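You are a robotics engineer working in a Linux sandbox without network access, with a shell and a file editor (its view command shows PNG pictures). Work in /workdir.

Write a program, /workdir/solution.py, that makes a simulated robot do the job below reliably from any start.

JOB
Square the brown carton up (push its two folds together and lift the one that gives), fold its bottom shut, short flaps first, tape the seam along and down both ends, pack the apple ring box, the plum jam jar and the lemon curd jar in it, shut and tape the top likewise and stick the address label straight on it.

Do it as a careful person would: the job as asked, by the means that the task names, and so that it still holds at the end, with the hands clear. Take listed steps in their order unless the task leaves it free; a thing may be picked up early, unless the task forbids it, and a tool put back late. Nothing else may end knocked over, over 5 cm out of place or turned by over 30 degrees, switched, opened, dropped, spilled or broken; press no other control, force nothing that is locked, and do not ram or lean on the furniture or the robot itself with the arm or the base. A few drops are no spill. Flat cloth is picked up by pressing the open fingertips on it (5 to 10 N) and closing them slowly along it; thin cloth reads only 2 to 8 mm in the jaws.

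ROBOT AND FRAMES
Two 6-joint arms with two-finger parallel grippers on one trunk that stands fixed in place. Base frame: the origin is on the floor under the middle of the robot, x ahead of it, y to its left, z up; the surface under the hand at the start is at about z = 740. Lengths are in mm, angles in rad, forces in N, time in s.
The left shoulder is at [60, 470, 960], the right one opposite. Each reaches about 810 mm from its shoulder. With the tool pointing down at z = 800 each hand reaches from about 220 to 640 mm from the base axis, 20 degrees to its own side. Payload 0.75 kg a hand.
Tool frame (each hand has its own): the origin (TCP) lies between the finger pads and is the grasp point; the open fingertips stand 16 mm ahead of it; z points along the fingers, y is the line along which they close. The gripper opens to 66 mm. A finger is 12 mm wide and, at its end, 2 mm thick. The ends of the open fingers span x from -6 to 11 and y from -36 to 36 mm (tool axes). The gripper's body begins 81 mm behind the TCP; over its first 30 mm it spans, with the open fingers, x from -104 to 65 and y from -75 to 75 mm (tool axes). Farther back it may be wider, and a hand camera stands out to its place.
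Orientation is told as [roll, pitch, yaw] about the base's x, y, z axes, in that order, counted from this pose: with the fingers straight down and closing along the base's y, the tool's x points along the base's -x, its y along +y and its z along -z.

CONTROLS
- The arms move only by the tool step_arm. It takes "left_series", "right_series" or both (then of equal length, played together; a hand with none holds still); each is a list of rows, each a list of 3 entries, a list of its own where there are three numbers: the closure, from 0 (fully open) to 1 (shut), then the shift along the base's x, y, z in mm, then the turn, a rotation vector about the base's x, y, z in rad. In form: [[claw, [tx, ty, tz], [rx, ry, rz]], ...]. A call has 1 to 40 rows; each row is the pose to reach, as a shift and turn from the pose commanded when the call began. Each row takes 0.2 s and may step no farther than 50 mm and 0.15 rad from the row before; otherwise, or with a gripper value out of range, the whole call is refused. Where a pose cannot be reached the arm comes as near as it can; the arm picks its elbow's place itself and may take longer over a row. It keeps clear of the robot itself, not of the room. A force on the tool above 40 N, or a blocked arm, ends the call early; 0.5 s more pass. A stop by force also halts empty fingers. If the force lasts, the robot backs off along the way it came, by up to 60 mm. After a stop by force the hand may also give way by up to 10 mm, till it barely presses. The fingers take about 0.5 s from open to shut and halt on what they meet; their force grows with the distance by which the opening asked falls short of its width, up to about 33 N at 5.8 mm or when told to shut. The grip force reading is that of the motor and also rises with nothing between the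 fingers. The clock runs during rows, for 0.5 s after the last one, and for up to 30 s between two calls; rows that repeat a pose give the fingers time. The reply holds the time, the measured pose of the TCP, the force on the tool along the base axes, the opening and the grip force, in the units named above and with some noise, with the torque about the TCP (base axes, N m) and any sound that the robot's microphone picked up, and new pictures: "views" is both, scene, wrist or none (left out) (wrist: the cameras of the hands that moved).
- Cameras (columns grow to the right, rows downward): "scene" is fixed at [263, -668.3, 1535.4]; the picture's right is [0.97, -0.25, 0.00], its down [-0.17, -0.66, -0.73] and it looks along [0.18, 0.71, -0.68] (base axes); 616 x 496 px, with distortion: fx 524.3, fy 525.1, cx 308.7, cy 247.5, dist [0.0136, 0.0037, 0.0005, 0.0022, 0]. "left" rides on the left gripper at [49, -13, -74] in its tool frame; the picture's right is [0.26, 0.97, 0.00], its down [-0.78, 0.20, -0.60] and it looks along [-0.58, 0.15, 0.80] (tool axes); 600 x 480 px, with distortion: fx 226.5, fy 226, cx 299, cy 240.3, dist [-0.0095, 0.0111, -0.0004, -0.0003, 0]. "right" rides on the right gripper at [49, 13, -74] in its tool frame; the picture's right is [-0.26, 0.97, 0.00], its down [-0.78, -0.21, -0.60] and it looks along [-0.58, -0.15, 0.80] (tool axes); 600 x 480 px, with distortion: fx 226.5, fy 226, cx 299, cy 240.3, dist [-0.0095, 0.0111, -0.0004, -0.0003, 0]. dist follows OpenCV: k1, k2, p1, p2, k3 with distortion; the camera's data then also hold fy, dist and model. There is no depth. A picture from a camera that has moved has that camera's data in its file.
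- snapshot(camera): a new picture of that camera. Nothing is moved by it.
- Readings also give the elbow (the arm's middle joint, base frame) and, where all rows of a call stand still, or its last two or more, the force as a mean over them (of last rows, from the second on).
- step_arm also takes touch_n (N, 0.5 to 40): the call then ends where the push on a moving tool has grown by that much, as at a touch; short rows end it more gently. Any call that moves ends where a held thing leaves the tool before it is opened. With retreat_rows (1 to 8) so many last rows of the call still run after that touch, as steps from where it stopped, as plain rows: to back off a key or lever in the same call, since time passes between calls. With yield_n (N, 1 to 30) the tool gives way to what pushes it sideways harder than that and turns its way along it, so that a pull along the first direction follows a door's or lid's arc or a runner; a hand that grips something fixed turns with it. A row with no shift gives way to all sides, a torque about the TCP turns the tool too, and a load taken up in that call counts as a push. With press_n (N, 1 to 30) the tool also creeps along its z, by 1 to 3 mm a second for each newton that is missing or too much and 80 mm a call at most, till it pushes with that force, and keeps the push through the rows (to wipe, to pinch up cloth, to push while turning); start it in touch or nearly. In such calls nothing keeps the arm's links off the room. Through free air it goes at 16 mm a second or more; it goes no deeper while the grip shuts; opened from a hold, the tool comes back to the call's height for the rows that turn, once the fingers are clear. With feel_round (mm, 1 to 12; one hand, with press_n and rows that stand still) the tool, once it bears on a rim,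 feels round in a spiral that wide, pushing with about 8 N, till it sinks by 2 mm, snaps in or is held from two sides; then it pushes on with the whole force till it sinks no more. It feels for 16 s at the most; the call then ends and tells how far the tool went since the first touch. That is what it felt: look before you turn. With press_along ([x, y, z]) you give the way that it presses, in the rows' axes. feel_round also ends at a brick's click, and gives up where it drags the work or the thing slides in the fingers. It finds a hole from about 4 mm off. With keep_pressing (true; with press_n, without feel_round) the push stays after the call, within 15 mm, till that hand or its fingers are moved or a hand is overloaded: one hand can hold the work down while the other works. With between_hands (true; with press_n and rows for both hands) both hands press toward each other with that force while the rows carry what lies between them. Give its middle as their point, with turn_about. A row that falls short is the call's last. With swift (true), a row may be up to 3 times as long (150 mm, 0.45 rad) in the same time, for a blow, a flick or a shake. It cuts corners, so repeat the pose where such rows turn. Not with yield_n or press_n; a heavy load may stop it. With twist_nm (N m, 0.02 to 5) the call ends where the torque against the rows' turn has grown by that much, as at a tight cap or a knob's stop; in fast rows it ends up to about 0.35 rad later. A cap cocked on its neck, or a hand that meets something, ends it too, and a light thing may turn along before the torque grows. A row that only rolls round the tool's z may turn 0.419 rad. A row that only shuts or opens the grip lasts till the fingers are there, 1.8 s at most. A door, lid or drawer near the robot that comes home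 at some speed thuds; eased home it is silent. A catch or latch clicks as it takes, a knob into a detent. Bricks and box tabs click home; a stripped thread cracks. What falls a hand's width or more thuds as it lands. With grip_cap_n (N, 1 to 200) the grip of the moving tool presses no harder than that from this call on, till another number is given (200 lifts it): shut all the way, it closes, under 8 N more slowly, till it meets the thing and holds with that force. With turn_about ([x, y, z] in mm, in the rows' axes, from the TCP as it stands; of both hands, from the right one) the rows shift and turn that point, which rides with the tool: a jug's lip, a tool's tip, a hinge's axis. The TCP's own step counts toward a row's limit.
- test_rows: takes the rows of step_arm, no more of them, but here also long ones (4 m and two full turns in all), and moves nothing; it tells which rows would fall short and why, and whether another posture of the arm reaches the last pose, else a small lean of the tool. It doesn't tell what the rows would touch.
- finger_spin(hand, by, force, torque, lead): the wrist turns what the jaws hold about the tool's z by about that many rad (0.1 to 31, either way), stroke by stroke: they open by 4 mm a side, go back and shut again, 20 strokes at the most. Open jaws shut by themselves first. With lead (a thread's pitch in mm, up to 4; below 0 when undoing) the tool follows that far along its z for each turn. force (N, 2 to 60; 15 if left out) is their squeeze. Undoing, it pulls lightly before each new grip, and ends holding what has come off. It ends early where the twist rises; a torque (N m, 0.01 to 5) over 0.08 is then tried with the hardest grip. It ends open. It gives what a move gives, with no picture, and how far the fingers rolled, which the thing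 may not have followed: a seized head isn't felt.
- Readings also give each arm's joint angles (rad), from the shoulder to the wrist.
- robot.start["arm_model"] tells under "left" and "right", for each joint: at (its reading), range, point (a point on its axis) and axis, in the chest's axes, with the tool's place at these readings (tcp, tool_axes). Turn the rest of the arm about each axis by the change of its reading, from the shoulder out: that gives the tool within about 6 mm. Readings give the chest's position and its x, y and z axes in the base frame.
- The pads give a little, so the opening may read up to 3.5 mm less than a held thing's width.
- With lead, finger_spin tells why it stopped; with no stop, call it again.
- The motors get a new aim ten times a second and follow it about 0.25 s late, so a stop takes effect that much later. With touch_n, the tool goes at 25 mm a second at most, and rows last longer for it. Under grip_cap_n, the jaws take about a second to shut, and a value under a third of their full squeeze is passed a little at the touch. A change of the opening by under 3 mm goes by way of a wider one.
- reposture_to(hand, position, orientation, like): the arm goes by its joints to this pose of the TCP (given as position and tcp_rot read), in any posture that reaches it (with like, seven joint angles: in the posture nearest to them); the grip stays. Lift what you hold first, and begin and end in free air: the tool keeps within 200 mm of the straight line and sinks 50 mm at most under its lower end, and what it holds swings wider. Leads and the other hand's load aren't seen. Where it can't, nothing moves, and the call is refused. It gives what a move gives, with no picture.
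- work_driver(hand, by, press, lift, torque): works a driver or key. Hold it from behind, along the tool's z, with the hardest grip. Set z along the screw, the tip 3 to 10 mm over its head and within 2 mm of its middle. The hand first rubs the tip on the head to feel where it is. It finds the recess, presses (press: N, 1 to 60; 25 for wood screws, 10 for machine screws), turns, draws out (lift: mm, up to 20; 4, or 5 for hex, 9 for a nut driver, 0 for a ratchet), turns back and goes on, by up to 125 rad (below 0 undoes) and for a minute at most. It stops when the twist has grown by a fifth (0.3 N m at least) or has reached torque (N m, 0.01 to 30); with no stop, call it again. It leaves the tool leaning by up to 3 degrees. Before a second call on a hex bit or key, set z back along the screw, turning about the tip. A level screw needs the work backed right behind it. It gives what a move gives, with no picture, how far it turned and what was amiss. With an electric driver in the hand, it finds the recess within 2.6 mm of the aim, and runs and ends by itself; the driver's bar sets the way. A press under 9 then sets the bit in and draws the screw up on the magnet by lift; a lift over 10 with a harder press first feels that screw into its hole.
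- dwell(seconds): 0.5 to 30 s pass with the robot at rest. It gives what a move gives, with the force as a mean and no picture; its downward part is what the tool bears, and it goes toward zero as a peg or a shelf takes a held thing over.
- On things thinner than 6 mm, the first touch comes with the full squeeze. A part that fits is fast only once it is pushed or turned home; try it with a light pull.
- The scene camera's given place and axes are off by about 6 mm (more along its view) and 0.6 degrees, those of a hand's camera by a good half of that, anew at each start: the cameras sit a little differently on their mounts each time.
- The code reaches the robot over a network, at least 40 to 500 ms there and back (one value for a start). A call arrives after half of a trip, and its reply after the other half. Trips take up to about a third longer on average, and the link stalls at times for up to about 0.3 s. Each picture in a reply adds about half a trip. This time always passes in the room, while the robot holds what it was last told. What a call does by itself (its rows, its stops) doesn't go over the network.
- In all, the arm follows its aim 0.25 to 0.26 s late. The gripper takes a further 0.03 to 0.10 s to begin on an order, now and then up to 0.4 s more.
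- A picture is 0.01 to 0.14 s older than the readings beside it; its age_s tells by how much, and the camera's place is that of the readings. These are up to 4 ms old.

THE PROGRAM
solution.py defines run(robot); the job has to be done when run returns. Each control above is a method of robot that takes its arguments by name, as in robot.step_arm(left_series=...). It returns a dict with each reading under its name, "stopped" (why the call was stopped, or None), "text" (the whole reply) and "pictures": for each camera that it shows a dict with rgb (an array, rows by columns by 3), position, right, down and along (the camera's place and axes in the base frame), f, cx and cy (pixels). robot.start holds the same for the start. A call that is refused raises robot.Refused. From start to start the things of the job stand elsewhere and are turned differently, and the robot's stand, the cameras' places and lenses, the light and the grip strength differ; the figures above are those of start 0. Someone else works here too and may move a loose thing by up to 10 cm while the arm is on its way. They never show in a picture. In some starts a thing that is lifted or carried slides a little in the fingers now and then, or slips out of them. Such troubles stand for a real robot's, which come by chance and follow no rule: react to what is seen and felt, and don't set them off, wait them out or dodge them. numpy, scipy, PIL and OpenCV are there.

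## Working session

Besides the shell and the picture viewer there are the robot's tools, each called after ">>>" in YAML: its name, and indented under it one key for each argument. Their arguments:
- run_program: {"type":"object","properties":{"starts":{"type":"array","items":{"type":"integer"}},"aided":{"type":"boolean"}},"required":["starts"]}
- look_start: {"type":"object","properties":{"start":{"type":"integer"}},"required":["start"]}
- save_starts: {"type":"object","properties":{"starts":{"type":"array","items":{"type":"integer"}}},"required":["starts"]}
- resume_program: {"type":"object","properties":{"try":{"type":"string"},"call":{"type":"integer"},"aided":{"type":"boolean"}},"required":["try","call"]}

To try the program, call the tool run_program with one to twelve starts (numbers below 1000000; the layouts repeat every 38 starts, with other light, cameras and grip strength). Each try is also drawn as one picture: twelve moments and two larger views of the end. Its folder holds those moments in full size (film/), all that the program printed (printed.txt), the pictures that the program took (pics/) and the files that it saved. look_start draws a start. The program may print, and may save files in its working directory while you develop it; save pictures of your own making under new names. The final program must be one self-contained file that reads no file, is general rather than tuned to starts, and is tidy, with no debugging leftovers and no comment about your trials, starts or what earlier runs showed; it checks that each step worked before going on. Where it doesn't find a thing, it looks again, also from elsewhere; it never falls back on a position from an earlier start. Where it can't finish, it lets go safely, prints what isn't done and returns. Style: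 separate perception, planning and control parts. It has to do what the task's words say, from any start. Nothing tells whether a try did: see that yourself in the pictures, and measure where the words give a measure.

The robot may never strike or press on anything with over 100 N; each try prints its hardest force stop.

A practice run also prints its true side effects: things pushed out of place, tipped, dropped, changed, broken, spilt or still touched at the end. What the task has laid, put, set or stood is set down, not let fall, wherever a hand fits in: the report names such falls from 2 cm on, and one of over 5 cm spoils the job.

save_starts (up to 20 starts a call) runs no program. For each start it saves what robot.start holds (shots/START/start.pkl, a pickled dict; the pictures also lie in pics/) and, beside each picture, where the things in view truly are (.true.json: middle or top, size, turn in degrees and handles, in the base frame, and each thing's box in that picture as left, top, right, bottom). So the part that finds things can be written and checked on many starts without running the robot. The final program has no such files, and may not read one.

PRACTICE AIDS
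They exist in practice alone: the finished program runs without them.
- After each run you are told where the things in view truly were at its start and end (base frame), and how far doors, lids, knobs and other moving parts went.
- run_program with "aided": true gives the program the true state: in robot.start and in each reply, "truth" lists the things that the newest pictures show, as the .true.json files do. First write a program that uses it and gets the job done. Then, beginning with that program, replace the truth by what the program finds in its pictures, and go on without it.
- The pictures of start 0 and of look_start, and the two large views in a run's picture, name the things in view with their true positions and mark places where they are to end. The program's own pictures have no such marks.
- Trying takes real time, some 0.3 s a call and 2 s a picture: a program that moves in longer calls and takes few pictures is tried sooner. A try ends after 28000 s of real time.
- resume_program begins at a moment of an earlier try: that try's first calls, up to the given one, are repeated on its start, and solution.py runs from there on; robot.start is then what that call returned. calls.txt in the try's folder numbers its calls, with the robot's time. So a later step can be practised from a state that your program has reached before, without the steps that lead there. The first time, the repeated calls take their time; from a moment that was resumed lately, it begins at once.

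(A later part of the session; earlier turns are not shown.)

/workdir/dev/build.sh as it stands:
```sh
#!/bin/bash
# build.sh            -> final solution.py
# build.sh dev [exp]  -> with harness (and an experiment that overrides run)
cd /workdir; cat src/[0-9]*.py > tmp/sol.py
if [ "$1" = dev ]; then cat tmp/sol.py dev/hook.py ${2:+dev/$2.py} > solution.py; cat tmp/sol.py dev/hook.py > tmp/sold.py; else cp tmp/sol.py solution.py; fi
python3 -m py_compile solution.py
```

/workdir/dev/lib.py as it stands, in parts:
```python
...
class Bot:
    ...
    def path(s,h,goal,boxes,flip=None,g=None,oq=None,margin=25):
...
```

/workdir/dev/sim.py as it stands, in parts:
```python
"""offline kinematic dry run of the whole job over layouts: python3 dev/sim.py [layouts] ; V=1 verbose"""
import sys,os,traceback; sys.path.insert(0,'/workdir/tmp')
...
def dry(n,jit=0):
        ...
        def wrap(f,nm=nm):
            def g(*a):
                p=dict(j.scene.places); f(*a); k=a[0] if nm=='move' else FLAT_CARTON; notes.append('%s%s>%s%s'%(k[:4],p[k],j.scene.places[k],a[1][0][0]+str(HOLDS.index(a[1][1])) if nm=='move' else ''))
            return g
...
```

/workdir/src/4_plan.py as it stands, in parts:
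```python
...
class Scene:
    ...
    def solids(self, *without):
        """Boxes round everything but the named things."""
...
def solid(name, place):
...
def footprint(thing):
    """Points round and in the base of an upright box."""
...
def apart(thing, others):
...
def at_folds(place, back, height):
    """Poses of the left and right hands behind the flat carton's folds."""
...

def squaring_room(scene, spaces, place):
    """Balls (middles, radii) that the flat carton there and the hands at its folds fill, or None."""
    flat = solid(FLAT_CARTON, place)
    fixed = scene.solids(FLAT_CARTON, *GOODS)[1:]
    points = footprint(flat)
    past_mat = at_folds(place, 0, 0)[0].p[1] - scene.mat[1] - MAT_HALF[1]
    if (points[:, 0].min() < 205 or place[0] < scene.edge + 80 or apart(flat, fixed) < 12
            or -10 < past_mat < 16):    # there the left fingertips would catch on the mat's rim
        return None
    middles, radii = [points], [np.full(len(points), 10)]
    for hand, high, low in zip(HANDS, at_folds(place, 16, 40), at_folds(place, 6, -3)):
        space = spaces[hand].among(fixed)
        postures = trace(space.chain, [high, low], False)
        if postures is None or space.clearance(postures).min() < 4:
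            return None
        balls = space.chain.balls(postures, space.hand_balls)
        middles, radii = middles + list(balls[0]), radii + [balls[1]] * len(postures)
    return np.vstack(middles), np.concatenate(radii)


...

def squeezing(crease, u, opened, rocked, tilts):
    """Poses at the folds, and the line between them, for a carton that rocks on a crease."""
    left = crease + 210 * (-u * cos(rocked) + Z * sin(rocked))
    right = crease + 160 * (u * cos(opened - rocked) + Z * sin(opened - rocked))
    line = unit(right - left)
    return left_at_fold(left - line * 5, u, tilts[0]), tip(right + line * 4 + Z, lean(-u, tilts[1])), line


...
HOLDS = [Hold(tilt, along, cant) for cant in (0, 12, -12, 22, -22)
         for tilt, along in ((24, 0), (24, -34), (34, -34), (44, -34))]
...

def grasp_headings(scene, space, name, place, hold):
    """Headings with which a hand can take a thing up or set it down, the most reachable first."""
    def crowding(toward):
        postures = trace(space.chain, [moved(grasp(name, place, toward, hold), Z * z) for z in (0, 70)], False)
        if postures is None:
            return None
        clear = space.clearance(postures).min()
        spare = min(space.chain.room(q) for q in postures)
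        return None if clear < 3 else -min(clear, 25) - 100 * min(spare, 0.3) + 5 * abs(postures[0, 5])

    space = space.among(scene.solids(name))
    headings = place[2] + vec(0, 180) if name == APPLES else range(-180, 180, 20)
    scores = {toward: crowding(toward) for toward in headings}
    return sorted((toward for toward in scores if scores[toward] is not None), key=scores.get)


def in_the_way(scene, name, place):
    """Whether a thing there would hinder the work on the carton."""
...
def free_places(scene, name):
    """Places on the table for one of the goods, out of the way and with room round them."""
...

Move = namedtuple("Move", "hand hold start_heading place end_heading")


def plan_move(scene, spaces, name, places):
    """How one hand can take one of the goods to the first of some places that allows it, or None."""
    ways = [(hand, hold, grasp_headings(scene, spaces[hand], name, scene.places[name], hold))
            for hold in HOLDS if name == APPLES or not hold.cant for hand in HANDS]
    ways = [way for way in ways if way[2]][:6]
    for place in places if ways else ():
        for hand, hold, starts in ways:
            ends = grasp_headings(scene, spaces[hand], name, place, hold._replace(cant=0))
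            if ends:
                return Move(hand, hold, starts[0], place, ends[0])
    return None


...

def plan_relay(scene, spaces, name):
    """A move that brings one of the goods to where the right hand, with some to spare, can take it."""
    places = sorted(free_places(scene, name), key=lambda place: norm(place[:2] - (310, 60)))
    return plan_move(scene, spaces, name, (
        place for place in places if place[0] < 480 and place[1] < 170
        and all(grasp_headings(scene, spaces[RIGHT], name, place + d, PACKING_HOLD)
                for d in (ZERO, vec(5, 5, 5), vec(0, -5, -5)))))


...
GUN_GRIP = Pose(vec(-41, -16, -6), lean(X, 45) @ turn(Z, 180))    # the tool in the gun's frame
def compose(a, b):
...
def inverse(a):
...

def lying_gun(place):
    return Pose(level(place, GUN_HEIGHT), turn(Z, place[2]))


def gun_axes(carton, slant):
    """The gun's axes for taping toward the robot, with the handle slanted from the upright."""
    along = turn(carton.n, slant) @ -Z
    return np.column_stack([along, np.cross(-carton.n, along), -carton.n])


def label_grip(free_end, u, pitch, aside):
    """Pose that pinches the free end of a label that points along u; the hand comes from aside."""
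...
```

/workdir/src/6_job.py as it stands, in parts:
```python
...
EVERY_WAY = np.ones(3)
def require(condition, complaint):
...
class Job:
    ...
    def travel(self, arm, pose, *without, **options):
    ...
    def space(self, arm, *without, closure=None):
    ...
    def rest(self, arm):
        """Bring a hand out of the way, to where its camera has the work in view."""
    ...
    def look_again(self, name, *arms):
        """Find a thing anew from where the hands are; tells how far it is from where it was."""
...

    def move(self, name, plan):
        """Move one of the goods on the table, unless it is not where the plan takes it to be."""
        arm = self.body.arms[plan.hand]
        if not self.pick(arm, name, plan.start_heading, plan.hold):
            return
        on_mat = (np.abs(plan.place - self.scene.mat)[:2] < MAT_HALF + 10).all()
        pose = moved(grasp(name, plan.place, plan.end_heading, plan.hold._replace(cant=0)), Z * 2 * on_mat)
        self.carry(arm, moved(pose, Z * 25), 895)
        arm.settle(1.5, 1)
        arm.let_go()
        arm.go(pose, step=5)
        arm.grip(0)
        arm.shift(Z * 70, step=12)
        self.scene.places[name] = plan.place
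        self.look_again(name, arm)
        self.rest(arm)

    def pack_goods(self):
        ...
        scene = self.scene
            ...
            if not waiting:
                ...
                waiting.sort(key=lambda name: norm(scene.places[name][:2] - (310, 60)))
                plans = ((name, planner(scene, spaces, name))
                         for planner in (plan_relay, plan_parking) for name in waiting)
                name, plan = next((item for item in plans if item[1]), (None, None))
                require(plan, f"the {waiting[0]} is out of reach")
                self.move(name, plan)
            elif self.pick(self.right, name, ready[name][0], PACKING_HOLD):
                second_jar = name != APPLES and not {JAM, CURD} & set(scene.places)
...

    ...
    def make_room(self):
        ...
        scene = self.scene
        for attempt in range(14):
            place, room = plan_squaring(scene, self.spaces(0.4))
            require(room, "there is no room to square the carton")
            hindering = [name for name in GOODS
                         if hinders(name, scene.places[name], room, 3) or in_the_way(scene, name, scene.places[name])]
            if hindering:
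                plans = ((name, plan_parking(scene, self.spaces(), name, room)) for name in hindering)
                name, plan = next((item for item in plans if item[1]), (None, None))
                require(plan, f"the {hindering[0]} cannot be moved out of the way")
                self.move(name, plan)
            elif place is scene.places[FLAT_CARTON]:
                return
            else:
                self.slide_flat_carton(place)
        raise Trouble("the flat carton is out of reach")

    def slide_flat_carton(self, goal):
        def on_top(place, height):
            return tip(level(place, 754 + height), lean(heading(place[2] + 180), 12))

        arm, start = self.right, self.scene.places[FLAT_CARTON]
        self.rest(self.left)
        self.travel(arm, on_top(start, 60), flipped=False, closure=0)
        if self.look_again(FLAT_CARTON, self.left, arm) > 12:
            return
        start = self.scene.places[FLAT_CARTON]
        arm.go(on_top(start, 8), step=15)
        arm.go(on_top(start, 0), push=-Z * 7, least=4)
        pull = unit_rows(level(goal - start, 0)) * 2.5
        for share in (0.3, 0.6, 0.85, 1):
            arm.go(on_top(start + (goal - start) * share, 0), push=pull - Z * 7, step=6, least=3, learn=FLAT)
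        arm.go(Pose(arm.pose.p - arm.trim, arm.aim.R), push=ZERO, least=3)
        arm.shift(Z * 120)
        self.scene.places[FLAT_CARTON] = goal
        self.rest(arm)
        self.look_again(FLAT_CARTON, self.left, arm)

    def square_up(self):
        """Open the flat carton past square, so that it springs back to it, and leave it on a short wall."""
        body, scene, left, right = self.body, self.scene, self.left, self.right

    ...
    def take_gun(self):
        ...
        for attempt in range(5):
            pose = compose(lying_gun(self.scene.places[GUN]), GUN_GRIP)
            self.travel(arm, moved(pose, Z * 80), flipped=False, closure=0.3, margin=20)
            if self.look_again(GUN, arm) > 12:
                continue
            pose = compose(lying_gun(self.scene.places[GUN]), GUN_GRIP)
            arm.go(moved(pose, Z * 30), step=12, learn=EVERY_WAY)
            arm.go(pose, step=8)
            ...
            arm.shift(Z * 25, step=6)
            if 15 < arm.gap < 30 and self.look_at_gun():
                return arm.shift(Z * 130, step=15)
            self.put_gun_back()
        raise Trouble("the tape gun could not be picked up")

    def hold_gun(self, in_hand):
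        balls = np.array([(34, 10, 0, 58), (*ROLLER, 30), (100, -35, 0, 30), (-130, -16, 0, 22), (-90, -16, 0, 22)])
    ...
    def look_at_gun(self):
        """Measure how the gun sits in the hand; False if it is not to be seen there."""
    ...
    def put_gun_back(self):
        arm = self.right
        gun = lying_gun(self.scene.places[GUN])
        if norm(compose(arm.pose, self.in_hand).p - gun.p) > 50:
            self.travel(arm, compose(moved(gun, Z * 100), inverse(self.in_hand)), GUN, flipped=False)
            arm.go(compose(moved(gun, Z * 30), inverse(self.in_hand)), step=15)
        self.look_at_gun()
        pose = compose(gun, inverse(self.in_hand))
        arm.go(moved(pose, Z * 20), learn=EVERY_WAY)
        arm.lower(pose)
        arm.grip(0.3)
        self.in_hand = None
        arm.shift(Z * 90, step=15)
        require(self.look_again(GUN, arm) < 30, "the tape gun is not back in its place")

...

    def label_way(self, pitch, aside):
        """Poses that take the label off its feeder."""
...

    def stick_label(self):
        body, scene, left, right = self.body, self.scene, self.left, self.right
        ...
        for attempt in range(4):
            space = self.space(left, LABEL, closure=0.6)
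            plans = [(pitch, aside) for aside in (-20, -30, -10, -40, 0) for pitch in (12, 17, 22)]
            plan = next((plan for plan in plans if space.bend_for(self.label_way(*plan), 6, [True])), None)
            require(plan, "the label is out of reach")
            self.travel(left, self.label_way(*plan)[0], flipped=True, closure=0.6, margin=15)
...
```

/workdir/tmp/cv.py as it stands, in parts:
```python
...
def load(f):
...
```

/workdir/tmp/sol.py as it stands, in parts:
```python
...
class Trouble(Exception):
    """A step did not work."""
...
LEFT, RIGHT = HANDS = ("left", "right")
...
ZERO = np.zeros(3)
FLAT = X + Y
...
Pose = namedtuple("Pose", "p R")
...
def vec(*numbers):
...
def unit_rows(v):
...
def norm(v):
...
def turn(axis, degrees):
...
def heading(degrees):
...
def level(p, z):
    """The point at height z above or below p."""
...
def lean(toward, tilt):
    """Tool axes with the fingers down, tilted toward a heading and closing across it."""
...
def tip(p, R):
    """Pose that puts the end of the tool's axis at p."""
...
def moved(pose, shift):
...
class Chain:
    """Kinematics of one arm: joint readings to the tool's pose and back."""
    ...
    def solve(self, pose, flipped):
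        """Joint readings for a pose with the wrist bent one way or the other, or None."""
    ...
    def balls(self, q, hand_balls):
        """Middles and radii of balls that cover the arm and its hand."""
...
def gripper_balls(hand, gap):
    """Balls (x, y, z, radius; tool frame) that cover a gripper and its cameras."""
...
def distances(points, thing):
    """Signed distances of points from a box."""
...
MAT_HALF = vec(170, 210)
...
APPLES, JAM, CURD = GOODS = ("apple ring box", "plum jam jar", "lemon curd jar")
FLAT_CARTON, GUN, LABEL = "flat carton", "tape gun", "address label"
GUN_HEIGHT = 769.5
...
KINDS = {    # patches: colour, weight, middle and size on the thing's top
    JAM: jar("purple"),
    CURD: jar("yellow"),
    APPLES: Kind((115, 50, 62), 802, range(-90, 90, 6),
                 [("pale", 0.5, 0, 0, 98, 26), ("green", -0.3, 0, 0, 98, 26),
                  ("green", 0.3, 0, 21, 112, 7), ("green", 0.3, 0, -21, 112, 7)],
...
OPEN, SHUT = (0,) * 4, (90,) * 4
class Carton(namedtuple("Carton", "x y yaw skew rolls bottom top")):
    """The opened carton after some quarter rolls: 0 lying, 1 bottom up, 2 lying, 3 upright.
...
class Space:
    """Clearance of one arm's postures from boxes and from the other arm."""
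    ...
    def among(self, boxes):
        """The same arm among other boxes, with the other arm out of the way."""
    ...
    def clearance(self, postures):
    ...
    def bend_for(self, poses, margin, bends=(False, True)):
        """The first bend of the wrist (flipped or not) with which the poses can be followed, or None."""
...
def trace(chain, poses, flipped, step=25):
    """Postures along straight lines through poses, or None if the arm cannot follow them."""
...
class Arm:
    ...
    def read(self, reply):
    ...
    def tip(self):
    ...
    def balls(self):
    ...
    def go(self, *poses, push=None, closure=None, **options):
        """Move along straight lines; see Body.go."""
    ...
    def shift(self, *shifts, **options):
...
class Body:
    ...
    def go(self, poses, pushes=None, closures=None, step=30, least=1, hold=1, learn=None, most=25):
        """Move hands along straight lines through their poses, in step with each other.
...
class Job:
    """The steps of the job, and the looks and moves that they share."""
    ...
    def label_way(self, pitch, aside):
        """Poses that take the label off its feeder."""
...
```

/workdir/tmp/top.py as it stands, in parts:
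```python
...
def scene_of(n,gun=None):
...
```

```bash
cd /workdir && python3 - <<'E'
import re
p='src/4_plan.py'; s=open(p).read()
a=s.index('def squaring_room('); b=s.index('def squeezing(')
s=s[:a]+'''def on_flat_carton(place, height, toward):
    """Poses of the fingertips on the flat carton; to turn it, the left hand helps, leaning toward a heading."""
    middle, u = level(place, 754 + height), heading(place[2])
    if toward is None:
        return {RIGHT: tip(middle, lean(-u, 12))}
    return {LEFT: tip(middle - u * 140, lean(heading(toward), 42)), RIGHT: tip(middle + u * 110, lean(-u, 12))}


def swept(space, poses):
    """Balls (x, y, z, radius) that an arm fills along poses, or None if it is not free to go there."""
    postures = trace(space.chain, poses, False)
    if postures is None or space.clearance(postures).min() < 4:
        return None
    middles, radii = space.chain.balls(postures, space.hand_balls)
    return np.column_stack([np.vstack(middles), np.tile(radii, len(postures))])


def squaring_room(scene, spaces, place):
    """Balls that the flat carton there and the hands at its folds fill, or None if it is no place for that."""
    flat, points = solid(FLAT_CARTON, place), footprint(solid(FLAT_CARTON, place))
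    past_mat = at_folds(place, 0, 0)[0].p[1] - scene.mat[1] - MAT_HALF[1]
    if (points[:, 0].min() < 205 or place[0] < scene.edge + 80 or apart(flat, spaces[LEFT].boxes) < 12
            or -10 < past_mat < 16):    # there the left fingertips would catch on the mat's rim
        return None
    room = [np.column_stack([points, np.full(len(points), 10)])]
    for hand, high, low in zip(HANDS, at_folds(place, 16, 40), at_folds(place, 6, -3)):
        room.append(swept(spaces[hand], [high, low]))
        if room[-1] is None:
            return None
    return np.vstack(room)


def hinders(name, place, room, margin):
    return (distances(room[:, :3], solid(name, place)) - room[:, 3]).min() < margin


Squaring = namedtuple("Squaring", "place toward room hindering")


def squarings(scene, spaces, place):
    """The ways to get the flat carton to a place and square it there."""
    now = scene.places[FLAT_CARTON]
    rooms = []
    for spare in [ZERO] if place is now else [vec(8, -8, 0), vec(-8, 8, 0)]:
        rooms.append(squaring_room(scene, spaces, place + spare))
        if rooms[-1] is None:
            return
    for toward in [None] if place[2] == now[2] else (-60, -45, -75, -30, -90):
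        way = [on_flat_carton(at, height, toward) for at, height in ((now, 40), (now, 0), (place, 0))]
        hands = [] if toward is None else [swept(spaces[hand], [step[hand] for step in way]) for hand in HANDS]
        if all(balls is not None for balls in hands):
            room = np.vstack(rooms + hands)
            yield Squaring(place, toward, room, [name for name in GOODS if hinders(name, scene.places[name], room, 3)
                                                 or in_the_way(scene, name, scene.places[name])])


def plan_squaring(scene, spaces):
    """The way to square the carton that takes the least moving of things, or None."""
    def effort(place):
        return 0 if place is now else 50 + 0.25 * norm((place - now) * (1, 1, 3)) + 40 * (place[2] != now[2])

    now, best, least = scene.places[FLAT_CARTON], None, np.inf
    spaces = {hand: space.among(scene.solids(FLAT_CARTON, *GOODS)[1:]) for hand, space in spaces.items()}
    yaws = [now[2]] + [yaw for yaw in (-82, -90, -98) if abs(yaw - now[2]) > 5]
    options = [vec(*place) for place in itertools.product(range(340, 500, 20), range(-310, 30, 12), yaws)]
    for place in [now] + sorted(options, key=effort):
        if effort(place) >= least:
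            break
        for plan in squarings(scene, spaces, place):
            if effort(place) + 110 * len(plan.hindering) < least:
                best, least = plan, effort(place) + 110 * len(plan.hindering)
    return best


'''+s[b:]
s=s.replace('''def grasp_headings(scene, space, name, place, hold):''','''def grasp_headings(scene, space, name, place, hold, margin=3):''')
s=s.replace("return None if clear < 3 else","return None if clear < margin else")
a=s.index('def plan_move('); b=s.index('def plan_relay(')
s=s[:a]+'''def plan_move(scene, spaces, name, places, margin):
    """How one hand can take one of the goods to the first of some places that allows it, or None."""
    ways = [(hand, hold, grasp_headings(scene, spaces[hand], name, scene.places[name], hold, margin))
            for hold in HOLDS if name == APPLES or not hold.cant for hand in HANDS]
    ways = [way for way in ways if way[2]][:6]
    for place in places if ways else ():
        for hand, hold, starts in ways:
            ends = grasp_headings(scene, spaces[hand], name, place, hold._replace(cant=0), max(margin, -3))
            if ends:
                return Move(name, hand, hold, starts[0], place, ends[0])
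    return None


def plan_parking(scene, spaces, name, margin, room=None):
    """A move that takes one of the goods out of the carton's way and of a room, toward the robot."""
    def cost(place):
        return (0.3 * norm((place - scene.places[name])[:2]) + 0.3 * place[0]
                + abs(footprint(solid(name, place))[:, 1].min() - 90))

    return plan_move(scene, spaces, name, (place for place in sorted(free_places(scene, name), key=cost)
                                           if room is None or not hinders(name, place, room, 8)), margin)


def plan_shunting(scene, spaces, name, margin, room=None):
    """A move that takes one of the goods nearer to the table's corner, to make room for another."""
    def from_corner(place):
        return norm(place[:2] - (scene.edge, scene.mat[1] + 495))

    places = sorted(free_places(scene, name), key=from_corner)
    return plan_move(scene, spaces, name, (
        place for place in places if from_corner(place) < from_corner(scene.places[name]) - 30
        and (room is None or not hinders(name, place, room, 8))), margin)


def first_move(scene, spaces, choices, *more):
    """The first move that one of some (planner, name) finds; if none does, the fingers may pass closer by."""
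    plans = (planner(scene, spaces, name, margin, *more) for margin in (3, -4, -11) for planner, name in choices)
    return next((plan for plan in plans if plan), None)


'''+s[b:]
s=s.replace('Move = namedtuple("Move", "hand hold','Move = namedtuple("Move", "name hand hold')
s=s.replace("def plan_relay(scene, spaces, name):","def plan_relay(scene, spaces, name, margin):")
s=s.replace("for d in (ZERO, vec(5, 5, 5), vec(0, -5, -5)))))","for d in (ZERO, vec(5, 5, 5), vec(0, -5, -5)))), margin)")
s=s.replace('''def lying_gun(place):
    return Pose(level(place, GUN_HEIGHT), turn(Z, place[2]))
''','''def lying_gun(place):
    return Pose(level(place, GUN_HEIGHT), turn(Z, place[2]))


def at_gun(chain, place, in_hand):
    """Pose that holds the lying gun, turned a little where a joint would be near its limit."""
    p, R = compose(lying_gun(place), inverse(in_hand))
    poses = [Pose(p, turn(Z, turned) @ R) for turned in (0, 3, -3, 6, -6)]
    return max(poses, key=lambda pose: min(0.1, *(chain.room(chain.solve(moved(pose, Z * z), False)) for z in (0, 60))))
''')
open(p,'w').write(s)

p='src/6_job.py'; s=open(p).read()
s=s.replace('''    def move(self, name, plan):
        """Move one of the goods on the table, unless it is not where the plan takes it to be."""
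        arm = self.body.arms[plan.hand]
''','''    def move(self, plan):
        """Move one of the goods on the table, unless it is not where the plan takes it to be."""
        name, arm = plan.name, self.body.arms[plan.hand]
''')
s=s.replace('''                plans = ((name, planner(scene, spaces, name))
                         for planner in (plan_relay, plan_parking) for name in waiting)
                name, plan = next((item for item in plans if item[1]), (None, None))
                require(plan, f"the {waiting[0]} is out of reach")
                self.move(name, plan)
''','''                plan = (first_move(scene, spaces, [(plan_relay, name) for name in waiting])
                        or first_move(scene, spaces, [(plan_parking, name) for name in waiting]))
                require(plan, f"the {waiting[0]} is out of reach")
                self.move(plan)
''')
a=s.index('        for attempt in range(14):\n            place, room'); b=s.index('    def square_up(')
s=s[:a]+'''        for attempt in range(14):
            plan = plan_squaring(scene, self.spaces(0.4))
            require(plan, "there is no room to square the carton")
            if plan.hindering:
                choices = ([(plan_parking, name) for name in plan.hindering]
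                           + [(plan_shunting, name) for name in GOODS if name not in plan.hindering])
                move = first_move(scene, self.spaces(), choices, plan.room)
                require(move, f"the {plan.hindering[0]} cannot be moved out of the way")
                self.move(move)
            elif plan.place is scene.places[FLAT_CARTON]:
                return
            else:
                self.slide_flat_carton(plan.place, plan.toward)
        raise Trouble("the flat carton is out of reach")

    def slide_flat_carton(self, goal, toward):
        """Press on the flat carton and draw it along, unless it is not where it was."""
        def on_top(place, height):
            return {hand: [pose] for hand, pose in on_flat_carton(place, height, toward).items()}

        body, start = self.body, self.scene.places[FLAT_CARTON]
        arms = [body.arms[hand] for hand in on_top(start, 0)]
        self.rest(self.left)
        for arm in arms:
            self.travel(arm, *on_top(start, 60)[arm.hand], flipped=False, closure=len(arms) - 1, margin=15)
        if self.look_again(FLAT_CARTON, self.left, self.right) > 12:
            return
        start = self.scene.places[FLAT_CARTON]
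        body.go(on_top(start, 8), step=15)
        body.go(on_top(start, 0), {arm.hand: -Z * 7 for arm in arms}, least=4)
        pushes = {arm.hand: unit_rows(on_top(goal, 0)[arm.hand][0].p - arm.aim.p) * 2.5 - Z * 7 for arm in arms}
        for share in (0.3, 0.6, 0.85, 1):
            body.go(on_top(start + (goal - start) * share, 0), pushes, step=6, least=3, learn=FLAT)
        body.go({arm.hand: [Pose(arm.pose.p - arm.trim, arm.aim.R)] for arm in arms},
                {arm.hand: ZERO for arm in arms}, least=3)
        body.go({arm.hand: [moved(arm.aim, Z * 60)] for arm in arms})
        self.scene.places[FLAT_CARTON] = goal
        for arm in arms:
            self.rest(arm)
        self.look_again(FLAT_CARTON, self.left, self.right)

'''+s[b:]
s=s.replace('''            pose = compose(lying_gun(self.scene.places[GUN]), GUN_GRIP)
            self.travel(arm, moved(pose, Z * 80), flipped=False, closure=0.3, margin=20)
            if self.look_again(GUN, arm) > 12:
                continue
            pose = compose(lying_gun(self.scene.places[GUN]), GUN_GRIP)
''','''            pose = at_gun(arm.chain, self.scene.places[GUN], inverse(GUN_GRIP))
            self.travel(arm, moved(pose, Z * 70), flipped=False, closure=0.3, margin=20)
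            shifted = self.look_again(GUN, arm)
            pose = at_gun(arm.chain, self.scene.places[GUN], inverse(GUN_GRIP))
            if shifted > 12 or trace(arm.chain, [arm.aim, pose], False) is None:
                continue
''')
s=s.replace("return arm.shift(Z * 130, step=15)","return arm.shift(Z * 45, step=15)")
s=s.replace('''        gun = lying_gun(self.scene.places[GUN])
        if norm(compose(arm.pose, self.in_hand).p - gun.p) > 50:
            self.travel(arm, compose(moved(gun, Z * 100), inverse(self.in_hand)), GUN, flipped=False)
            arm.go(compose(moved(gun, Z * 30), inverse(self.in_hand)), step=15)
        self.look_at_gun()
        pose = compose(gun, inverse(self.in_hand))
        arm.go(moved(pose, Z * 20), learn=EVERY_WAY)
''','''        self.look_at_gun()
        pose = at_gun(arm.chain, self.scene.places[GUN], self.in_hand)
        if norm(arm.pose.p - pose.p) > 50:
            self.travel(arm, moved(pose, Z * 70), GUN, flipped=False)
        arm.go(moved(pose, Z * 20), step=15, learn=EVERY_WAY)
''')
s=s.replace('''        arm.shift(Z * 90, step=15)
        require(self.look_again(GUN''','''        arm.shift(Z * 70, step=15)
        require(self.look_again(GUN''')
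s=s.replace("for aside in (-20, -30, -10, -40, 0) for pitch in (12, 17, 22)]","for aside in (-20, -30, -10, -40, 0, -50, -60, -70) for pitch in (12, 17, 22)]")
open(p,'w').write(s)

p='dev/sim.py'; s=open(p).read()
s=s.replace("k=a[0] if nm=='move' else FLAT_CARTON","k=a[0].name if nm=='move' else FLAT_CARTON").replace("a[1][0][0]+str(HOLDS.index(a[1][1])) if nm=='move' else ''","a[0].hand[0]+str(HOLDS.index(a[0].hold)) if nm=='move' else str(a[1] or '')")
open(p,'w').write(s)
E
cat > tmp/fs2.sh <<'E'
cat "$@" | sed 's/\. */ /g; s/ \(arms:-7\|l-room:2\|l-cart:-12\|.-cart:-4\|r-cart:-14\|l-cart:-29\|l-room:-1\)@[a-z_:0-9]*//g; s/ r-room:-[0-9]*@roll_to:[0-9]*//; s/pics=.*cpu=/c/; s/ [a-z]-[a-z ]*:[012]@[a-z_:0-9]*//g; s/:[0-9][0-9][0-9][0-9]//g; s/  */ /g; s/\[ /[/g; s/ \]/]/g' | cut -c1-${W:-260}
E
dev/build.sh dev x3; (N=1 python3 dev/sim.py 2 8 13 20 24 28 7 23 > tmp/s1.txt 2>&1 &  N=1 python3 dev/sim.py 12 11 14 19 21 22 25 31 > tmp/s2.txt 2>&1; wait); sh tmp/fs2.sh tmp/s1.txt tmp/s2.txt
```

```text
2 ok t=1119 c26 r-plat:-4@travel l-apple:-1@leave_walls flat[445 -230 -106]>[380 -214 -98]-45 appl[487 88 -7]>[315 65 -90]l4 lemo[599 82 8]>[315 65 0]l0
8 ok t=1210 c32 r-plat:-4@travel appl[399 90 47]>[323 140 -30]l1 lemo[288 28 -69]>[283 245 0]l0 flat[484 -203 -107]>[400 -154 -98]-30 appl[323 140 -30]>[303 65 -90]l1 plum[368 217 23]>[303 65 0]l0 lemo[283 245 0]>[303 65 0]l0
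13 ok t=1143 c24 r-plat:-4@travel l-apple:-2@leave_walls flat[424 -212 -119]>[400 -214 -98]-45 appl[409 88 3]>[319 65 -90]l0 lemo[375 177 -22]>[319 65 0]l0 plum[569 77 -81]>[319 65 0]l0
20 ok t=1145 c26 l-lemon:-1@carry r-plat:-4@travel appl[419 73 -3]>[270 200 60]l1 flat[430 -202 -107]>[400 -166 -98]-75 appl[270 200 60]>[310 65 -90]l0 plum[427 154 -1]>[310 65 0]l0
24 ok t=1225 c38 l-plat:-9@pick r-plat:-4@travel appl[395 256 -85]>[350 305 -60]l0 appl[350 305 -60]>[270 365 0]l0 plum[504 176 -47]>[390 350 0]l0 flat[365 -130 -89]>[380 -10 -89] lemo[286 241 68]>[310 65 0]l0 plum[390 350 0]>[310 65 0]l0 appl[270 365 0]>[310 
28 ok t=1217 c36 r-plat:-4@travel l-addre:-6@fold_left_flap appl[318 18 -76]>[311 110 0]l0 plum[543 17 63]>[271 185 0]l0 flat[486 -259 -66]>[400 -202 -82]-45 appl[311 110 0]>[311 65 -90]l0 plum[271 185 0]>[311 65 0]l0 lemo[352 218 -58]>[311 65 0]l0
7 ok t=1123 c31 l-lemon:-1@clamp r-plat:-4@travel plum[436 156 13]>[295 155 0]l0 appl[372 -45 4]>[415 125 0]l0 flat[422 -314 -76]>[420 -250 -76] appl[415 125 0]>[315 65 -90]l0
23 ok t=1160 c27 l-addre:-8@pick l-plum :-1@clamp plum[540 155 -87]>[387 80 0]l0 appl[599 -63 -8]>[507 125 60]r3 flat[522 -297 -90]>[440 -214 -90] lemo[399 158 -88]>[387 65 0]l0 appl[507 125 60]>[387 65 -90]l0
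12 ok t=1106 c24 l-plum :-6@clamp r-plat:-4@travel l-apple:-2@clamp flat[404 -244 -90]>[400 -262 -82]-60 lemo[364 158 61]>[327 65 0]l0 appl[468 92 87]>[327 65 -90]l0
11 ok t=1146 c26 r-plat:-4@travel flat[421 -210 -78]>[380 -214 -98]-45 appl[394 123 89]>[315 65 -90]l0 lemo[324 212 2]>[315 65 0]l0 plum[486 209 -48]>[315 65 0]l0
14 FAIL stick the label on: the label is out of reach @stick_label t=1073 c26 r-plat:-4@travel l-leaf:-24@pick plum[385 110 40]>[590 215 0]l0 flat[316 -179 -86]>[360 -94 -86] lemo[293 236 -9]>[310 65 0]l0 appl[557 119 -4]>[310 65 -90]l0 plum[590 215 0]>[310 65
19 ok t=1099 c21 r-plat:-4@travel flat[421 -239 -95]>[400 -226 -95] lemo[432 147 -69]>[303 65 0]l0 plum[307 254 14]>[303 65 0]l0
21 ok t=1133 c23 r-plat:-4@travel flat[416 -150 -91]>[420 -166 -91] plum[339 157 -22]>[315 65 0]l0 lemo[360 254 26]>[315 65 0]l0 appl[512 133 -2]>[315 65 -90]l4
22 ok t=1160 c35 r-plat:-4@travel plum[360 126 -72]>[319 155 0]l0 flat[469 -128 -80]>[460 -70 -80] plum[319 155 0]>[319 65 0]l0 appl[452 211 8]>[319 65 -90]l0 lemo[303 273 40]>[319 65 0]l0
25 ok t=1160 c32 r-plat:-4@travel lemo[447 130 87]>[343 275 0]l0 flat[482 -183 -76]>[400 -106 -76] plum[410 206 12]>[343 65 0]l0 lemo[343 275 0]>[343 65 0]l0 appl[615 114 1]>[343 65 -90]l0
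31 ok t=1091 c24 r-leaf:-5@put_gun_back r-plat:-4@travel l-addre:-1@pick flat[465 -228 -83]>[420 -214 -83] lemo[358 167 -46]>[335 65 0]l0 appl[627 71 0]>[335 65 -90]l7
```

```bash
cd /workdir && python3 - <<'E'
import sys; sys.path.insert(0,'tmp')
from top import *
np.set_printoptions(precision=0,suppress=True,linewidth=200)
sc=scene_of(14); 
for k in GOODS+(FLAT_CARTON,): del sc.places[k]
sc.carton=Carton(430,-55,-30,0,3,SHUT,SHUT)
s=Space(Chain(LEFT),gripper_balls(LEFT,26),sc.solids(LABEL))
class J: scene=sc
for aside in (-20,-40,-60,-70,20,40,60):
  for pitch in (12,22,32):
    way=Job.label_way(J,pitch,aside); out=[]
    for p in way:
        q=s.chain.solve(p,True); out.append('--' if q is None else '%d/%d/%d'%(s.clearance(q)[0],100*s.chain.room(q),np.degrees(q[4])))
    print(aside,pitch,*out)
E
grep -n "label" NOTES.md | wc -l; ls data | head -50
```

```text
-20 12 -6/49/-76 -15/49/-76 -15/50/-76 -12/50/-76 -10/49/-76 -22/48/-77 -10/49/-76
-20 22 2/66/-64 13/68/-64 18/67/-63 21/68/-63 11/67/-64 -26/66/-65 9/65/-66
-20 32 1/65/-52 22/66/-51 49/69/-49 34/67/-50 10/65/-52 -21/64/-54 30/65/-55
-40 12 -8/33/-86 -23/30/-87 -23/32/-86 -20/32/-86 -15/31/-86 -13/34/-85 -14/42/-77
-40 22 9/47/-73 3/51/-75 5/54/-73 6/52/-74 11/48/-74 -18/45/-73 2/41/-65
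-40 32 7/45/-60 28/49/-62 33/54/-60 33/51/-60 17/47/-61 -21/43/-61 20/41/-52
-60 12 -20/12/-98 -20/13/-97 2/21/-92 -7/17/-94 -25/12/-97 -17/6/-101 -15/25/-90
-60 22 -2/28/-88 -7/28/-88 14/36/-84 4/33/-86 -7/28/-88 0/22/-91 -8/28/-79
-60 32 15/42/-79 10/44/-79 27/51/-75 21/48/-77 11/44/-79 -4/36/-82 -4/28/-68
-70 12 -11/12/-97 0/15/-96 0/23/-91 2/20/-93 -4/13/-97 -24/4/-102 -10/17/-94
-70 22 -2/23/-91 8/25/-90 8/32/-86 11/29/-88 2/24/-91 -12/15/-96 -8/28/-87
-70 32 9/33/-85 18/35/-84 18/42/-80 21/39/-82 12/34/-85 0/26/-89 -4/28/-79
20 12 -5/26/-89 -15/29/-88 -2/32/-86 -9/30/-87 -12/27/-89 -2/22/-92 -10/14/-96
20 22 20/37/-83 12/41/-81 29/44/-79 22/42/-80 14/39/-82 -6/33/-85 9/23/-91
20 32 21/47/-77 39/52/-75 41/55/-73 43/53/-74 31/49/-76 -6/43/-79 30/32/-86
40 12 -3/0/-104 0/3/-102 8/6/-101 11/4/-102 -4/2/-103 -5/-2/-106 2/-11/-111
40 22 23/8/-100 18/11/-98 25/14/-96 19/12/-97 20/9/-99 19/4/-102 9/-4/-107
40 32 26/14/-96 18/18/-94 28/20/-93 21/18/-94 21/16/-95 17/11/-98 23/1/-104
60 12 -3/-28/-121 -19/-26/-120 -38/-25/-119 -28/-26/-119 -10/-27/-120 -3/-30/-122 34/-37/-126
60 22 1/-24/-118 -19/-22/-117 -26/-20/-117 -22/-21/-117 -7/-23/-118 17/-26/-120 30/-33/-124
60 32 11/-20/-116 -8/-18/-115 -14/-17/-115 -7/-18/-115 1/-19/-116 16/-22/-117 32/-30/-122
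1
062
063
064
066
067
c
cal0
cal1
gun
inhand.pkl
lab
layouts.pkl
r059
r060
r50
```

```bash
cd /workdir && python3 - <<'E'
import pickle,cv2,numpy as np
I=[]
for n,cam,b in (14,'scene',(200,140,340,260)),(31,'scene',(260,130,400,250)),(7,'scene',(290,120,430,240)):
    s=pickle.load(open(f'shots/{n}/start.pkl','rb')); I.append(cv2.resize(s['pictures'][cam]['rgb'][b[1]:b[3],b[0]:b[2],::-1],None,fx=3,fy=3,interpolation=cv2.INTER_CUBIC))
cv2.imwrite('tmp/o.png',np.hstack(I))
E
```

```text
(no output)
```

View /workdir/tmp/o.png

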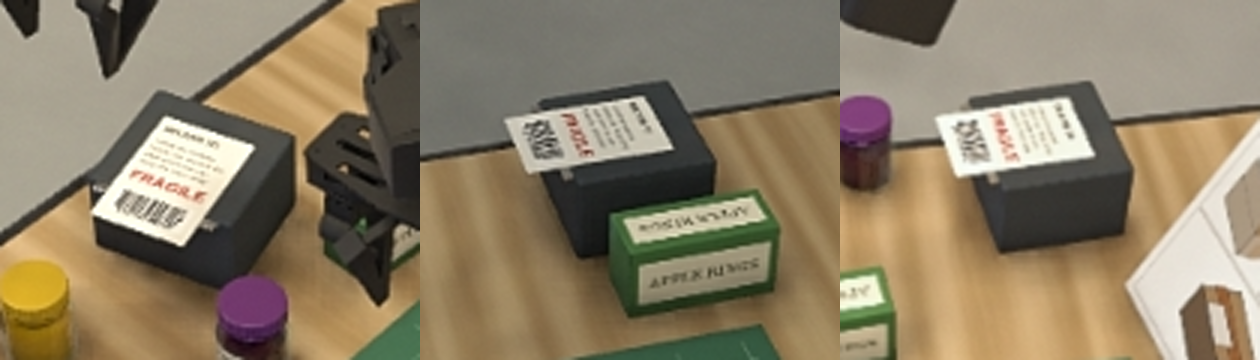

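```bash
cd /workdir && python3 - <<'E'
p='src/4_plan.py'; s=open(p).read()
s+='''

def label_way(place, pitch, aside):
    """Poses that take the label off its feeder: two on the way there, the pinch, and the pull."""
    u = heading(place[2])
    grip = label_grip(level(place, 815) - u * 40, u, pitch, aside)
    return [moved(grip, -u * back + Z * up) for back, up in
            ((45, 20), (28, 0), (0, 0), (15, 3), (40, 12), (62, 36), (85, 80))]


def plan_label(space, place):
    """The pitch and the side from which the left hand can take the label, or None."""
    ways = itertools.product((8, 0), (-20, -30, -10, -40, 0, -50, 15, -60), (12, 17, 22, 28))
    return next(((pitch, aside) for margin, aside, pitch in ways
                 if space.bend_for(label_way(place, pitch, aside), margin, [True])), None)
'''
open(p,'w').write(s)
p='src/6_job.py'; s=open(p).read()
a=s.index('    def label_way('); b=s.index('    def stick_label(')
s=s[:a]+s[b:]
a=s.index("            space = self.space(left, LABEL, closure=0.6)"); b=s.index("            require(plan, \"the label is out")
s=s[:a]+"            plan = plan_label(self.space(left, LABEL, closure=0.6), scene.places[LABEL])\n"+s[b:]
s=s.replace("self.label_way(*plan)","label_way(scene.places[LABEL], *plan)")
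open(p,'w').write(s)
E
dev/build.sh dev x3; (N=1 python3 dev/sim.py $(seq 0 2 37) > tmp/s1.txt 2>&1 &  N=1 python3 dev/sim.py $(seq 1 2 37) > tmp/s2.txt 2>&1; wait); W=110 sh tmp/fs2.sh tmp/s1.txt tmp/s2.txt | sed 's/ r-plat:-4@travel//; s/ [a-z]*\[.*//'
```

```text
0 ok t=1092 c23
2 ok t=1118 c25 l-apple:-1@leave_walls
4 ok t=1069 c25 r-leaf:-8@put_gun_back l-apple:-7@clamp
6 ok t=1106 c31 l-plum :-1@clamp l-addre:-4@fold_left_flap
8 ok t=1209 c43
10 ok t=1090 c28 r-leaf:-11@put_gun_back
12 ok t=1105 c29 l-plum :-6@clamp l-apple:-2@clamp
14 ok t=1167 c32 l-leaf:-24@pick
16 ok t=1159 c35 l-plum :-1@clamp
18 ok t=1127 c34
20 ok t=1145 c27 l-lemon:-1@carry
22 ok t=1159 c30
24 ok t=1225 c36 l-plat:-9@pick
26 ok t=1204 c26 l-plat:-2@pick
28 ok t=1216 c36 l-addre:-6@fold_left_flap
30 ok t=1102 c24 l-plum :-1@clamp l-apple:-3@clamp l-addre:-21@pick
32 ok t=1089 c27 l-plum :-10@leave_walls
34 ok t=1116 c27
36 ok t=1128 c26
1 ok t=1125 c25 l-leaf:-20@pick
3 ok t=1107 c26 l-apple:-7@clamp
5 ok t=1105 c27
7 ok t=1121 c39 l-lemon:-1@clamp
9 ok t=1095 c31
11 ok t=1146 c31
13 ok t=1143 c30 l-apple:-2@leave_walls
15 ok t=1091 c28 l-lemon:-1@clamp l-plum :-15@clamp
17 ok t=1198 c53
19 ok t=1098 c24
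21 ok t=1128 c24
23 ok t=1160 c26 l-addre:-8@pick l-plum :-1@clamp
25 ok t=1159 c31
27 ok t=1166 c29
29 ok t=1138 c28
31 ok t=1090 c25 r-leaf:-5@put_gun_back l-addre:-1@pick
33 ok t=1098 c30 l-plum :-1@clamp l-apple:-7@clamp
35 ok t=1126 c27 l-lemon:-2@leave_walls
37 ok t=1141 c24
```

```bash
cd /workdir && cat dev/hook.py | cut -c1-260; cat tmp/L
```

```text
# ---------------------------------------------------------------- dev harness
import pickle,time,os,glob,copyreg
np.set_printoptions(precision=1,suppress=True,linewidth=200)
_LOG=[None]
def log(*a):
    if _LOG[0] is None: _LOG[0]=open('log.txt','w')
    print(*a,file=_LOG[0],flush=True)
class Spy:
    def __init__(s,r):
        s.rips=0; s.r=r; s.start=r.start; s.Refused=r.Refused; s.n=0; s.T={}; s.seen=set(); s.o=r.start; s.see(r.start)
    def see(s,o):
        if o.get('truth'): s.seen=set()
        for t in o.get('truth') or []: k=t['name'].replace('brown carton ',''); s.T[k]=t; s.seen.add(k)
        x=[l for l in o.get('text','').split('\n') if l and not l.startswith(('left_','right_','left joints','right joints','time','chest','pictures','truth','taken','stopped: None'))]
        if x==['heard: rip']: s.rips=getattr(s,'rips',0)+1; x=[]
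        if x and s.n: log('   txt #%d'%s.n,' | '.join(x)[:200])
        s.o={**s.o,**o}
    def __getattr__(s,k):
        if k.startswith('__'): raise AttributeError(k)
        f=getattr(s.r,k)
        def call(**a):
            try: o=f(**a)
            except s.Refused as e: log('   REFUSED',k,str(e)[:100]); raise
            s.n+=1; s.see(o); return o
        return call
def _pack(v):
    d=dict(v.__dict__); d['rgb']=cv2.imencode('.jpg',v.rgb[...,::-1],[1,98,cv2.IMWRITE_JPEG_SAMPLING_FACTOR,cv2.IMWRITE_JPEG_SAMPLING_FACTOR_444])[1]
    return {k:(tuple(x) if isinstance(x,Pose) else x) for k,x in d.items() if k!='cache'}
def unpack(d):
    v=View.__new__(View); v.__dict__.update(d); v.rgb=cv2.imdecode(d['rgb'],1)[...,::-1].copy(); v.given=Pose(*d['given']); v.cache={}
    if 'tool' in d: v.tool=Pose(*d['tool'])
    return v
import io,traceback,sys
SPIED=['seam_is_taped']; TRACE=(); STOP=99; SKIP=(); VERBOSE=True; PATCH=[]
class _P(pickle.Pickler):
    def persistent_id(s,o):
        if isinstance(o,Spy): return 'robot'
        if isinstance(o,type) and globals().get(o.__name__) is o: return 'c'+o.__name__
def _dumps(o): f=io.BytesIO(); _P(f).dump(o); return f.getvalue()
def _loads(b,r):
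    class U(pickle.Unpickler):
        def persistent_load(s,k): return r if k=='robot' else globals()[k[1:]]
    return U(io.BytesIO(b)).load()
def _i(v): return '['+' '.join('%.0f'%x for x in v)+']'
def _flaps(T): return ' '.join('%s=%.0f'%(k[0]+k.split()[1][0],t['now']) for k,t in sorted(T.items(),key=lambda kt:kt[0].split()[::-1]) if 'now' in t and (abs(t['now'])>1.5 and 'flap' in k or k=='left wall'))
def _true_carton(r):
    T=r.T
    if 'brown carton' not in T or 'back wall' not in T: return None
    a,b=vec(*T['brown carton']['centre']),vec(*T['back wall']['centre']); m=(a+b)/2
    ax=vec(*T.get('front top flap',T['back wall'])['axis']); ax=ax if abs(ax[2])<.7 else vec(*T['left wall']['axis'])
    return vec(*m,wrapped(azimuth(ax),180),T['brown carton']['tilt'])
def _true_place(r,name):
    T=r.T
    if name==FLAT_CARTON:
        c=T.get('brown carton'); return c and vec(*(vec(*c['centre'])+heading(c['yaw'])*80)[:2],c['yaw'],c['centre'][2],c['tilt'])
    t=T.get('blue tape gun' if name==GUN else name); return t and vec(*t['centre'][:2],t['yaw']+90*(name==LABEL),t['centre'][2],t['tilt'])
def _gun_err(v,ih,T):
    t=T.get('blue tape gun'); g=compose(v.tool,ih)
    if not t: return ''
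    c=(vec(*t['centre'])-g.p)@g.R; h=(vec(*t['handles'][0])-g.p)@g.R
    return 'centre %s roller w %.1f'%(_i(c),c[2]+(c[2]-h[2])*139/94)
def _conv(c): return Carton(*c[:5],*[{'open':OPEN,'shut':SHUT,None:(None,None,None,None)}.get(x,x) for x in c[5:]])
def _old(job):
    job.body.__dict__.setdefault('sounds',[])
    if job.scene and job.scene.carton: job.scene.carton=_conv(job.scene.carton)
def run(robot):
    r=Spy(robot); job=Job(r); first=0; states={}; kept=[]; t0=time.time()
    def key(o): return (o['time'],*o['left_position'],*o['right_position'])
    if robot.start['time']>0:
        best=(25,)
        for f in sorted(glob.glob('/workdir/runs/*/state.pkl'))[::-1][:60]:
            for k,x in pickle.load(open(f,'rb')).items():
                e=np.abs(vec(*k[1:])-key(robot.start)[1:]).max()+abs(k[0]-robot.start['time'])/(1+.01*k[0])
                if e<best[0]: best=(e,f,x)
        first,r.n,T,job=_loads(best[2],r); r.T={**T,**r.T}; job.body.take(robot.start); _old(job); log('restored',best[:2],first)
    depth=[0]
    def hands(): return ' '.join('%s%s m%s F%s g%.0f'%(a.hand[0],_i(a.tip),_i(a.miss()),_i(a.force),a.gap) for a in job.body.arms.values())
    def wrap(name):
        f=getattr(Job,name)
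        def g(s,*a,**k):
            log('%s> %s #%d t=%.0f'%(' '*depth[0],name,r.n,r.o['time']),*[x if isinstance(x,(str,int,float)) else x.hand if isinstance(x,Arm) else _i(x) if isinstance(x,np.ndarray) else '' for x in a]); depth[0]+=1
            try: out=f(s,*a,**k)
            finally: depth[0]-=1
            tc=_true_carton(r); log('%s< %s'%(' '*depth[0],name),out if out is not None else '',tc is not None and _i(tc),_flaps(r.T)); return out
        setattr(Job,name,g)
    for n,f in list(vars(Job).items()):
        if callable(f) and n not in('__init__','steps','travel','space','spaces','pictures','rest','tour','clamp','trim_together','set_flaps','hold_gun','label_way','look_again','look_at_carton','look_at_gun','search','carry','leave_walls','reach_for_walls','r
    def keep(tag,views,*more):
        kept.append((tag,r.n,[_pack(v) for v in views],{k:dict(t,seen=k in r.seen) for k,t in r.T.items()},*more))
        with open('views.pkl','ab') as f: pickle.dump(kept.pop(),f)
    G=globals(); _find,_fc,_fh,_go,_cal=find,find_carton,find_gun_in_hand,Body.go,calibrate
    def find_(views,name,*a,**k):
        x=_find(views,name,*a,**k); t=_true_place(r,name)
        log('     find #%d'%r.n,name,x is not None and _i(x),'err',x is not None and t is not None and np.r_[x[:2]-t[:2],wrapped(x[2]-t[2],180)*(len(KINDS[name].yaws)>1)],'true',t is not None and _i(t))
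        if len(views)<5 or name==GUN: keep('find',views,name,a,k)
        return x
    def fc(views,c,span):
        x,f=_fc(views,c,span); t=_true_carton(r)
        log('     carton #%d'%r.n,span,_i(x[:4]),'moved',_i(np.subtract(x[:3],c[:3])),'err',t is not None and np.subtract(x[:3],t[[0,1,3]]),'share %.2f n %d'%f[1:],c[4:],_flaps(r.T))
        keep('carton',views,tuple(c),span); return x,f
    def fh(view,exp):
        x=_fh(view,exp); log('     in hand #%d'%r.n,x and (x.p-exp.p,np.degrees(spin_of(x.R@exp.R.T))),x and _gun_err(view,x,r.T)); keep('hand',[view],tuple(exp)); return x
    def go(s,poses,*a,**k):
        try: _go(s,poses,*a,**k)
        finally:
            fr=[f for f in traceback.extract_stack()[:-1] if f.name not in('go','shift','grip','g','clamp')][-1]
            if VERBOSE and 'roll_along' not in [f.name for f in traceback.extract_stack()]: log('       #%d %s:%d'%(r.n,fr.name[:10],fr.lineno),hands())
            elif VERBOSE:
                c=job.scene.carton; g=compose(job.right.pose,job.in_hand); p=g.p+g.R@ROLLER-c.rim; F=job.right.force
                log('       ~%d'%r.n,_i([p@c.e,p@c.n,p[2]-2]),'F',_i([F@c.e,F@c.n,F[2]]),'ax %.0f %.0f'%(np.degrees(g.R[:,2]@c.e),np.degrees(g.R[2,2])),'rips',r.rips)
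            if any(t in f.name for t in TRACE for f in traceback.extract_stack()):
                r.snapshot(camera='scene'); x=''
                if job.in_hand is not None:
                    v=s.snapshot(RIGHT); ih=_fh(v,job.in_hand); c=job.scene.carton; T=r.T['blue tape gun']; rel=lambda p:_i([(p-c.rim)@c.e,(p-c.rim)@c.n,p[2]-c.rim[2]-2])
                    s_=turn(c.n,11.2)@unit(vec(*T['centre'])-T['handles'][0]); tr=vec(*T['centre'])+139*s_-50.5*np.cross(-c.n,s_)
                    g=ih and compose(job.right.pose,ih); x='roller true %s seen %s slant %.0f/%.0f'%(rel(tr),g and rel(g.p+g.R@ROLLER),-np.degrees(np.arcsin(s_@c.e)),-np.degrees(np.arcsin(g.R[:,0]@c.e)) if g else 99)
                tc=_true_carton(r); log('            T',tc is not None and _i(tc),_flaps(r.T),x)
    def cal(views,m):
        o=_cal(views,m); log('     cal',o[1],o[2]); return o
    def spy(name):
        f=G[name]
        def g(views,*a):
            x=f(views,*a); log('     %s #%d'%(name,r.n),x); keep(name,views,*[tuple(v) if isinstance(v,tuple) else v for v in a]); return x
        G[name]=g
    for name in SPIED: spy(name)
    G.update(find=find_,find_carton=fc,find_gun_in_hand=fh,calibrate=cal); Body.go=go
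    for p in PATCH: p(job,r)
    steps=job.steps()
    for i,(what,step) in list(enumerate(steps))[first:]:
        reply=job.body.reply; job.body.reply=None; states[key(r.o)]=_dumps((i,r.n,r.T,job)); job.body.reply=reply; pickle.dump(states,open('state.pkl','wb'))
        if i>STOP: return print('stop at',i,'#%d'%r.n)
        log('== %d %s #%d t=%.0f real=%.0f'%(i,what,r.n,r.o['time'],time.time()-t0))
        if i in SKIP: continue
        try: step()
        except (Trouble,robot.Refused) as e:
            w='/'.join('%s:%d'%(f.name,f.lineno) for f in traceback.extract_tb(e.__traceback__) if f.name not in('g','run'))
            log('FAIL',e,w); print('FAIL',i,'#%d'%r.n,str(e)[:100],w); job.pictures(job.left,job.right); return
        except Exception: log(traceback.format_exc()); print(traceback.format_exc()[-600:]); return
    log('== done #%d t=%.0f real=%.0f'%(r.n,r.o['time'],time.time()-t0)); print('done')
#!/bin/bash
# L run from-pattern : compact log
f=$(ls -d /workdir/runs/$1*/log.txt | head -1)
awk -v p="$2" 'p==""||$0~p{on=1} on' $f | sed -e ':a;N;$!ba;s/\n  *T / T/g' | sed -e 's/^  */ /; s/(np.float64([0-9.]*)//; s/(0, 0, 0, 0)/O/g; s/(90, 90, 90, 90)/S/g; s/ lw=\(8[7-9]\|9[0-3]\)\b//' | cut -c1-${W:-220}
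```

```bash
cd /workdir && V=2 python3 dev/sim.py 15 32 3 > tmp/v.txt 2>&1; grep -E "^==|'l-(plum|lemon|apple)[ ]*': -" tmp/v.txt | grep -B1 "l-" | sed 's/\[.*//' | cut -c1-200 | head -40; python3 - <<'E'
import sys; sys.path.insert(0,'/workdir/tmp')
from top import *
for n in 15,32,3: print({k:v.round() for k,v in scene_of(n).places.items() if k in GOODS})
print(KINDS[JAM][:2])
E
```

```text
== stand the carton bottom up 133
roll:1971/clamp:1942 {'l-lemon': -1} 
roll:1973/clamp:1942 {'l-lemon': -1} 
--
== stand the carton upright 505
roll:1986/clamp:1942 {'l-plum ': -7, 'l-cart': -29} 
roll:1986/clamp:1942 {'l-plum ': -15, 'l-cart': -29} 
roll:1992/clamp:1942 {'l-plum ': -14, 'l-cart': -29} 
roll:1994/leave_walls:1999 {'l-plum ': -10, 'l-addre': 15, 'l-cart': 6, 'r-cart': 6} 
--
== stand the carton upright 460
roll:1986/clamp:1942 {'l-plum ': -2, 'l-cart': -29} 
roll:1986/clamp:1942 {'l-plum ': -6, 'l-cart': -29} 
roll:1992/clamp:1942 {'l-plum ': -5, 'l-cart': -29} 
roll:1994/leave_walls:1999 {'l-plum ': -10, 'l-cart': 6, 'r-cart': 6} 
--
== stand the carton upright 468
roll:1986/clamp:1942 {'l-apple': -7, 'l-cart': -29} 
roll:1992/clamp:1942 {'l-apple': -6, 'l-cart': -29} 
roll:1994/leave_walls:1999 {'l-apple': -2, 'l-cart': 6, 'r-cart': 6} 
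{'apple ring box': array([410., 172.,  -7.]), 'plum jam jar': array([418.,  60.,  17.]), 'lemon curd jar': array([329.,  23., -33.])}
{'apple ring box': array([581.,  86.,  -5.]), 'plum jam jar': array([444.,  78.,  -3.]), 'lemon curd jar': array([356., 179.,  40.])}
{'apple ring box': array([453.,  57.,   2.]), 'plum jam jar': array([325., 125.,  28.]), 'lemon curd jar': array([421., 177.,  35.])}
((54, 54, 70), 810)
```

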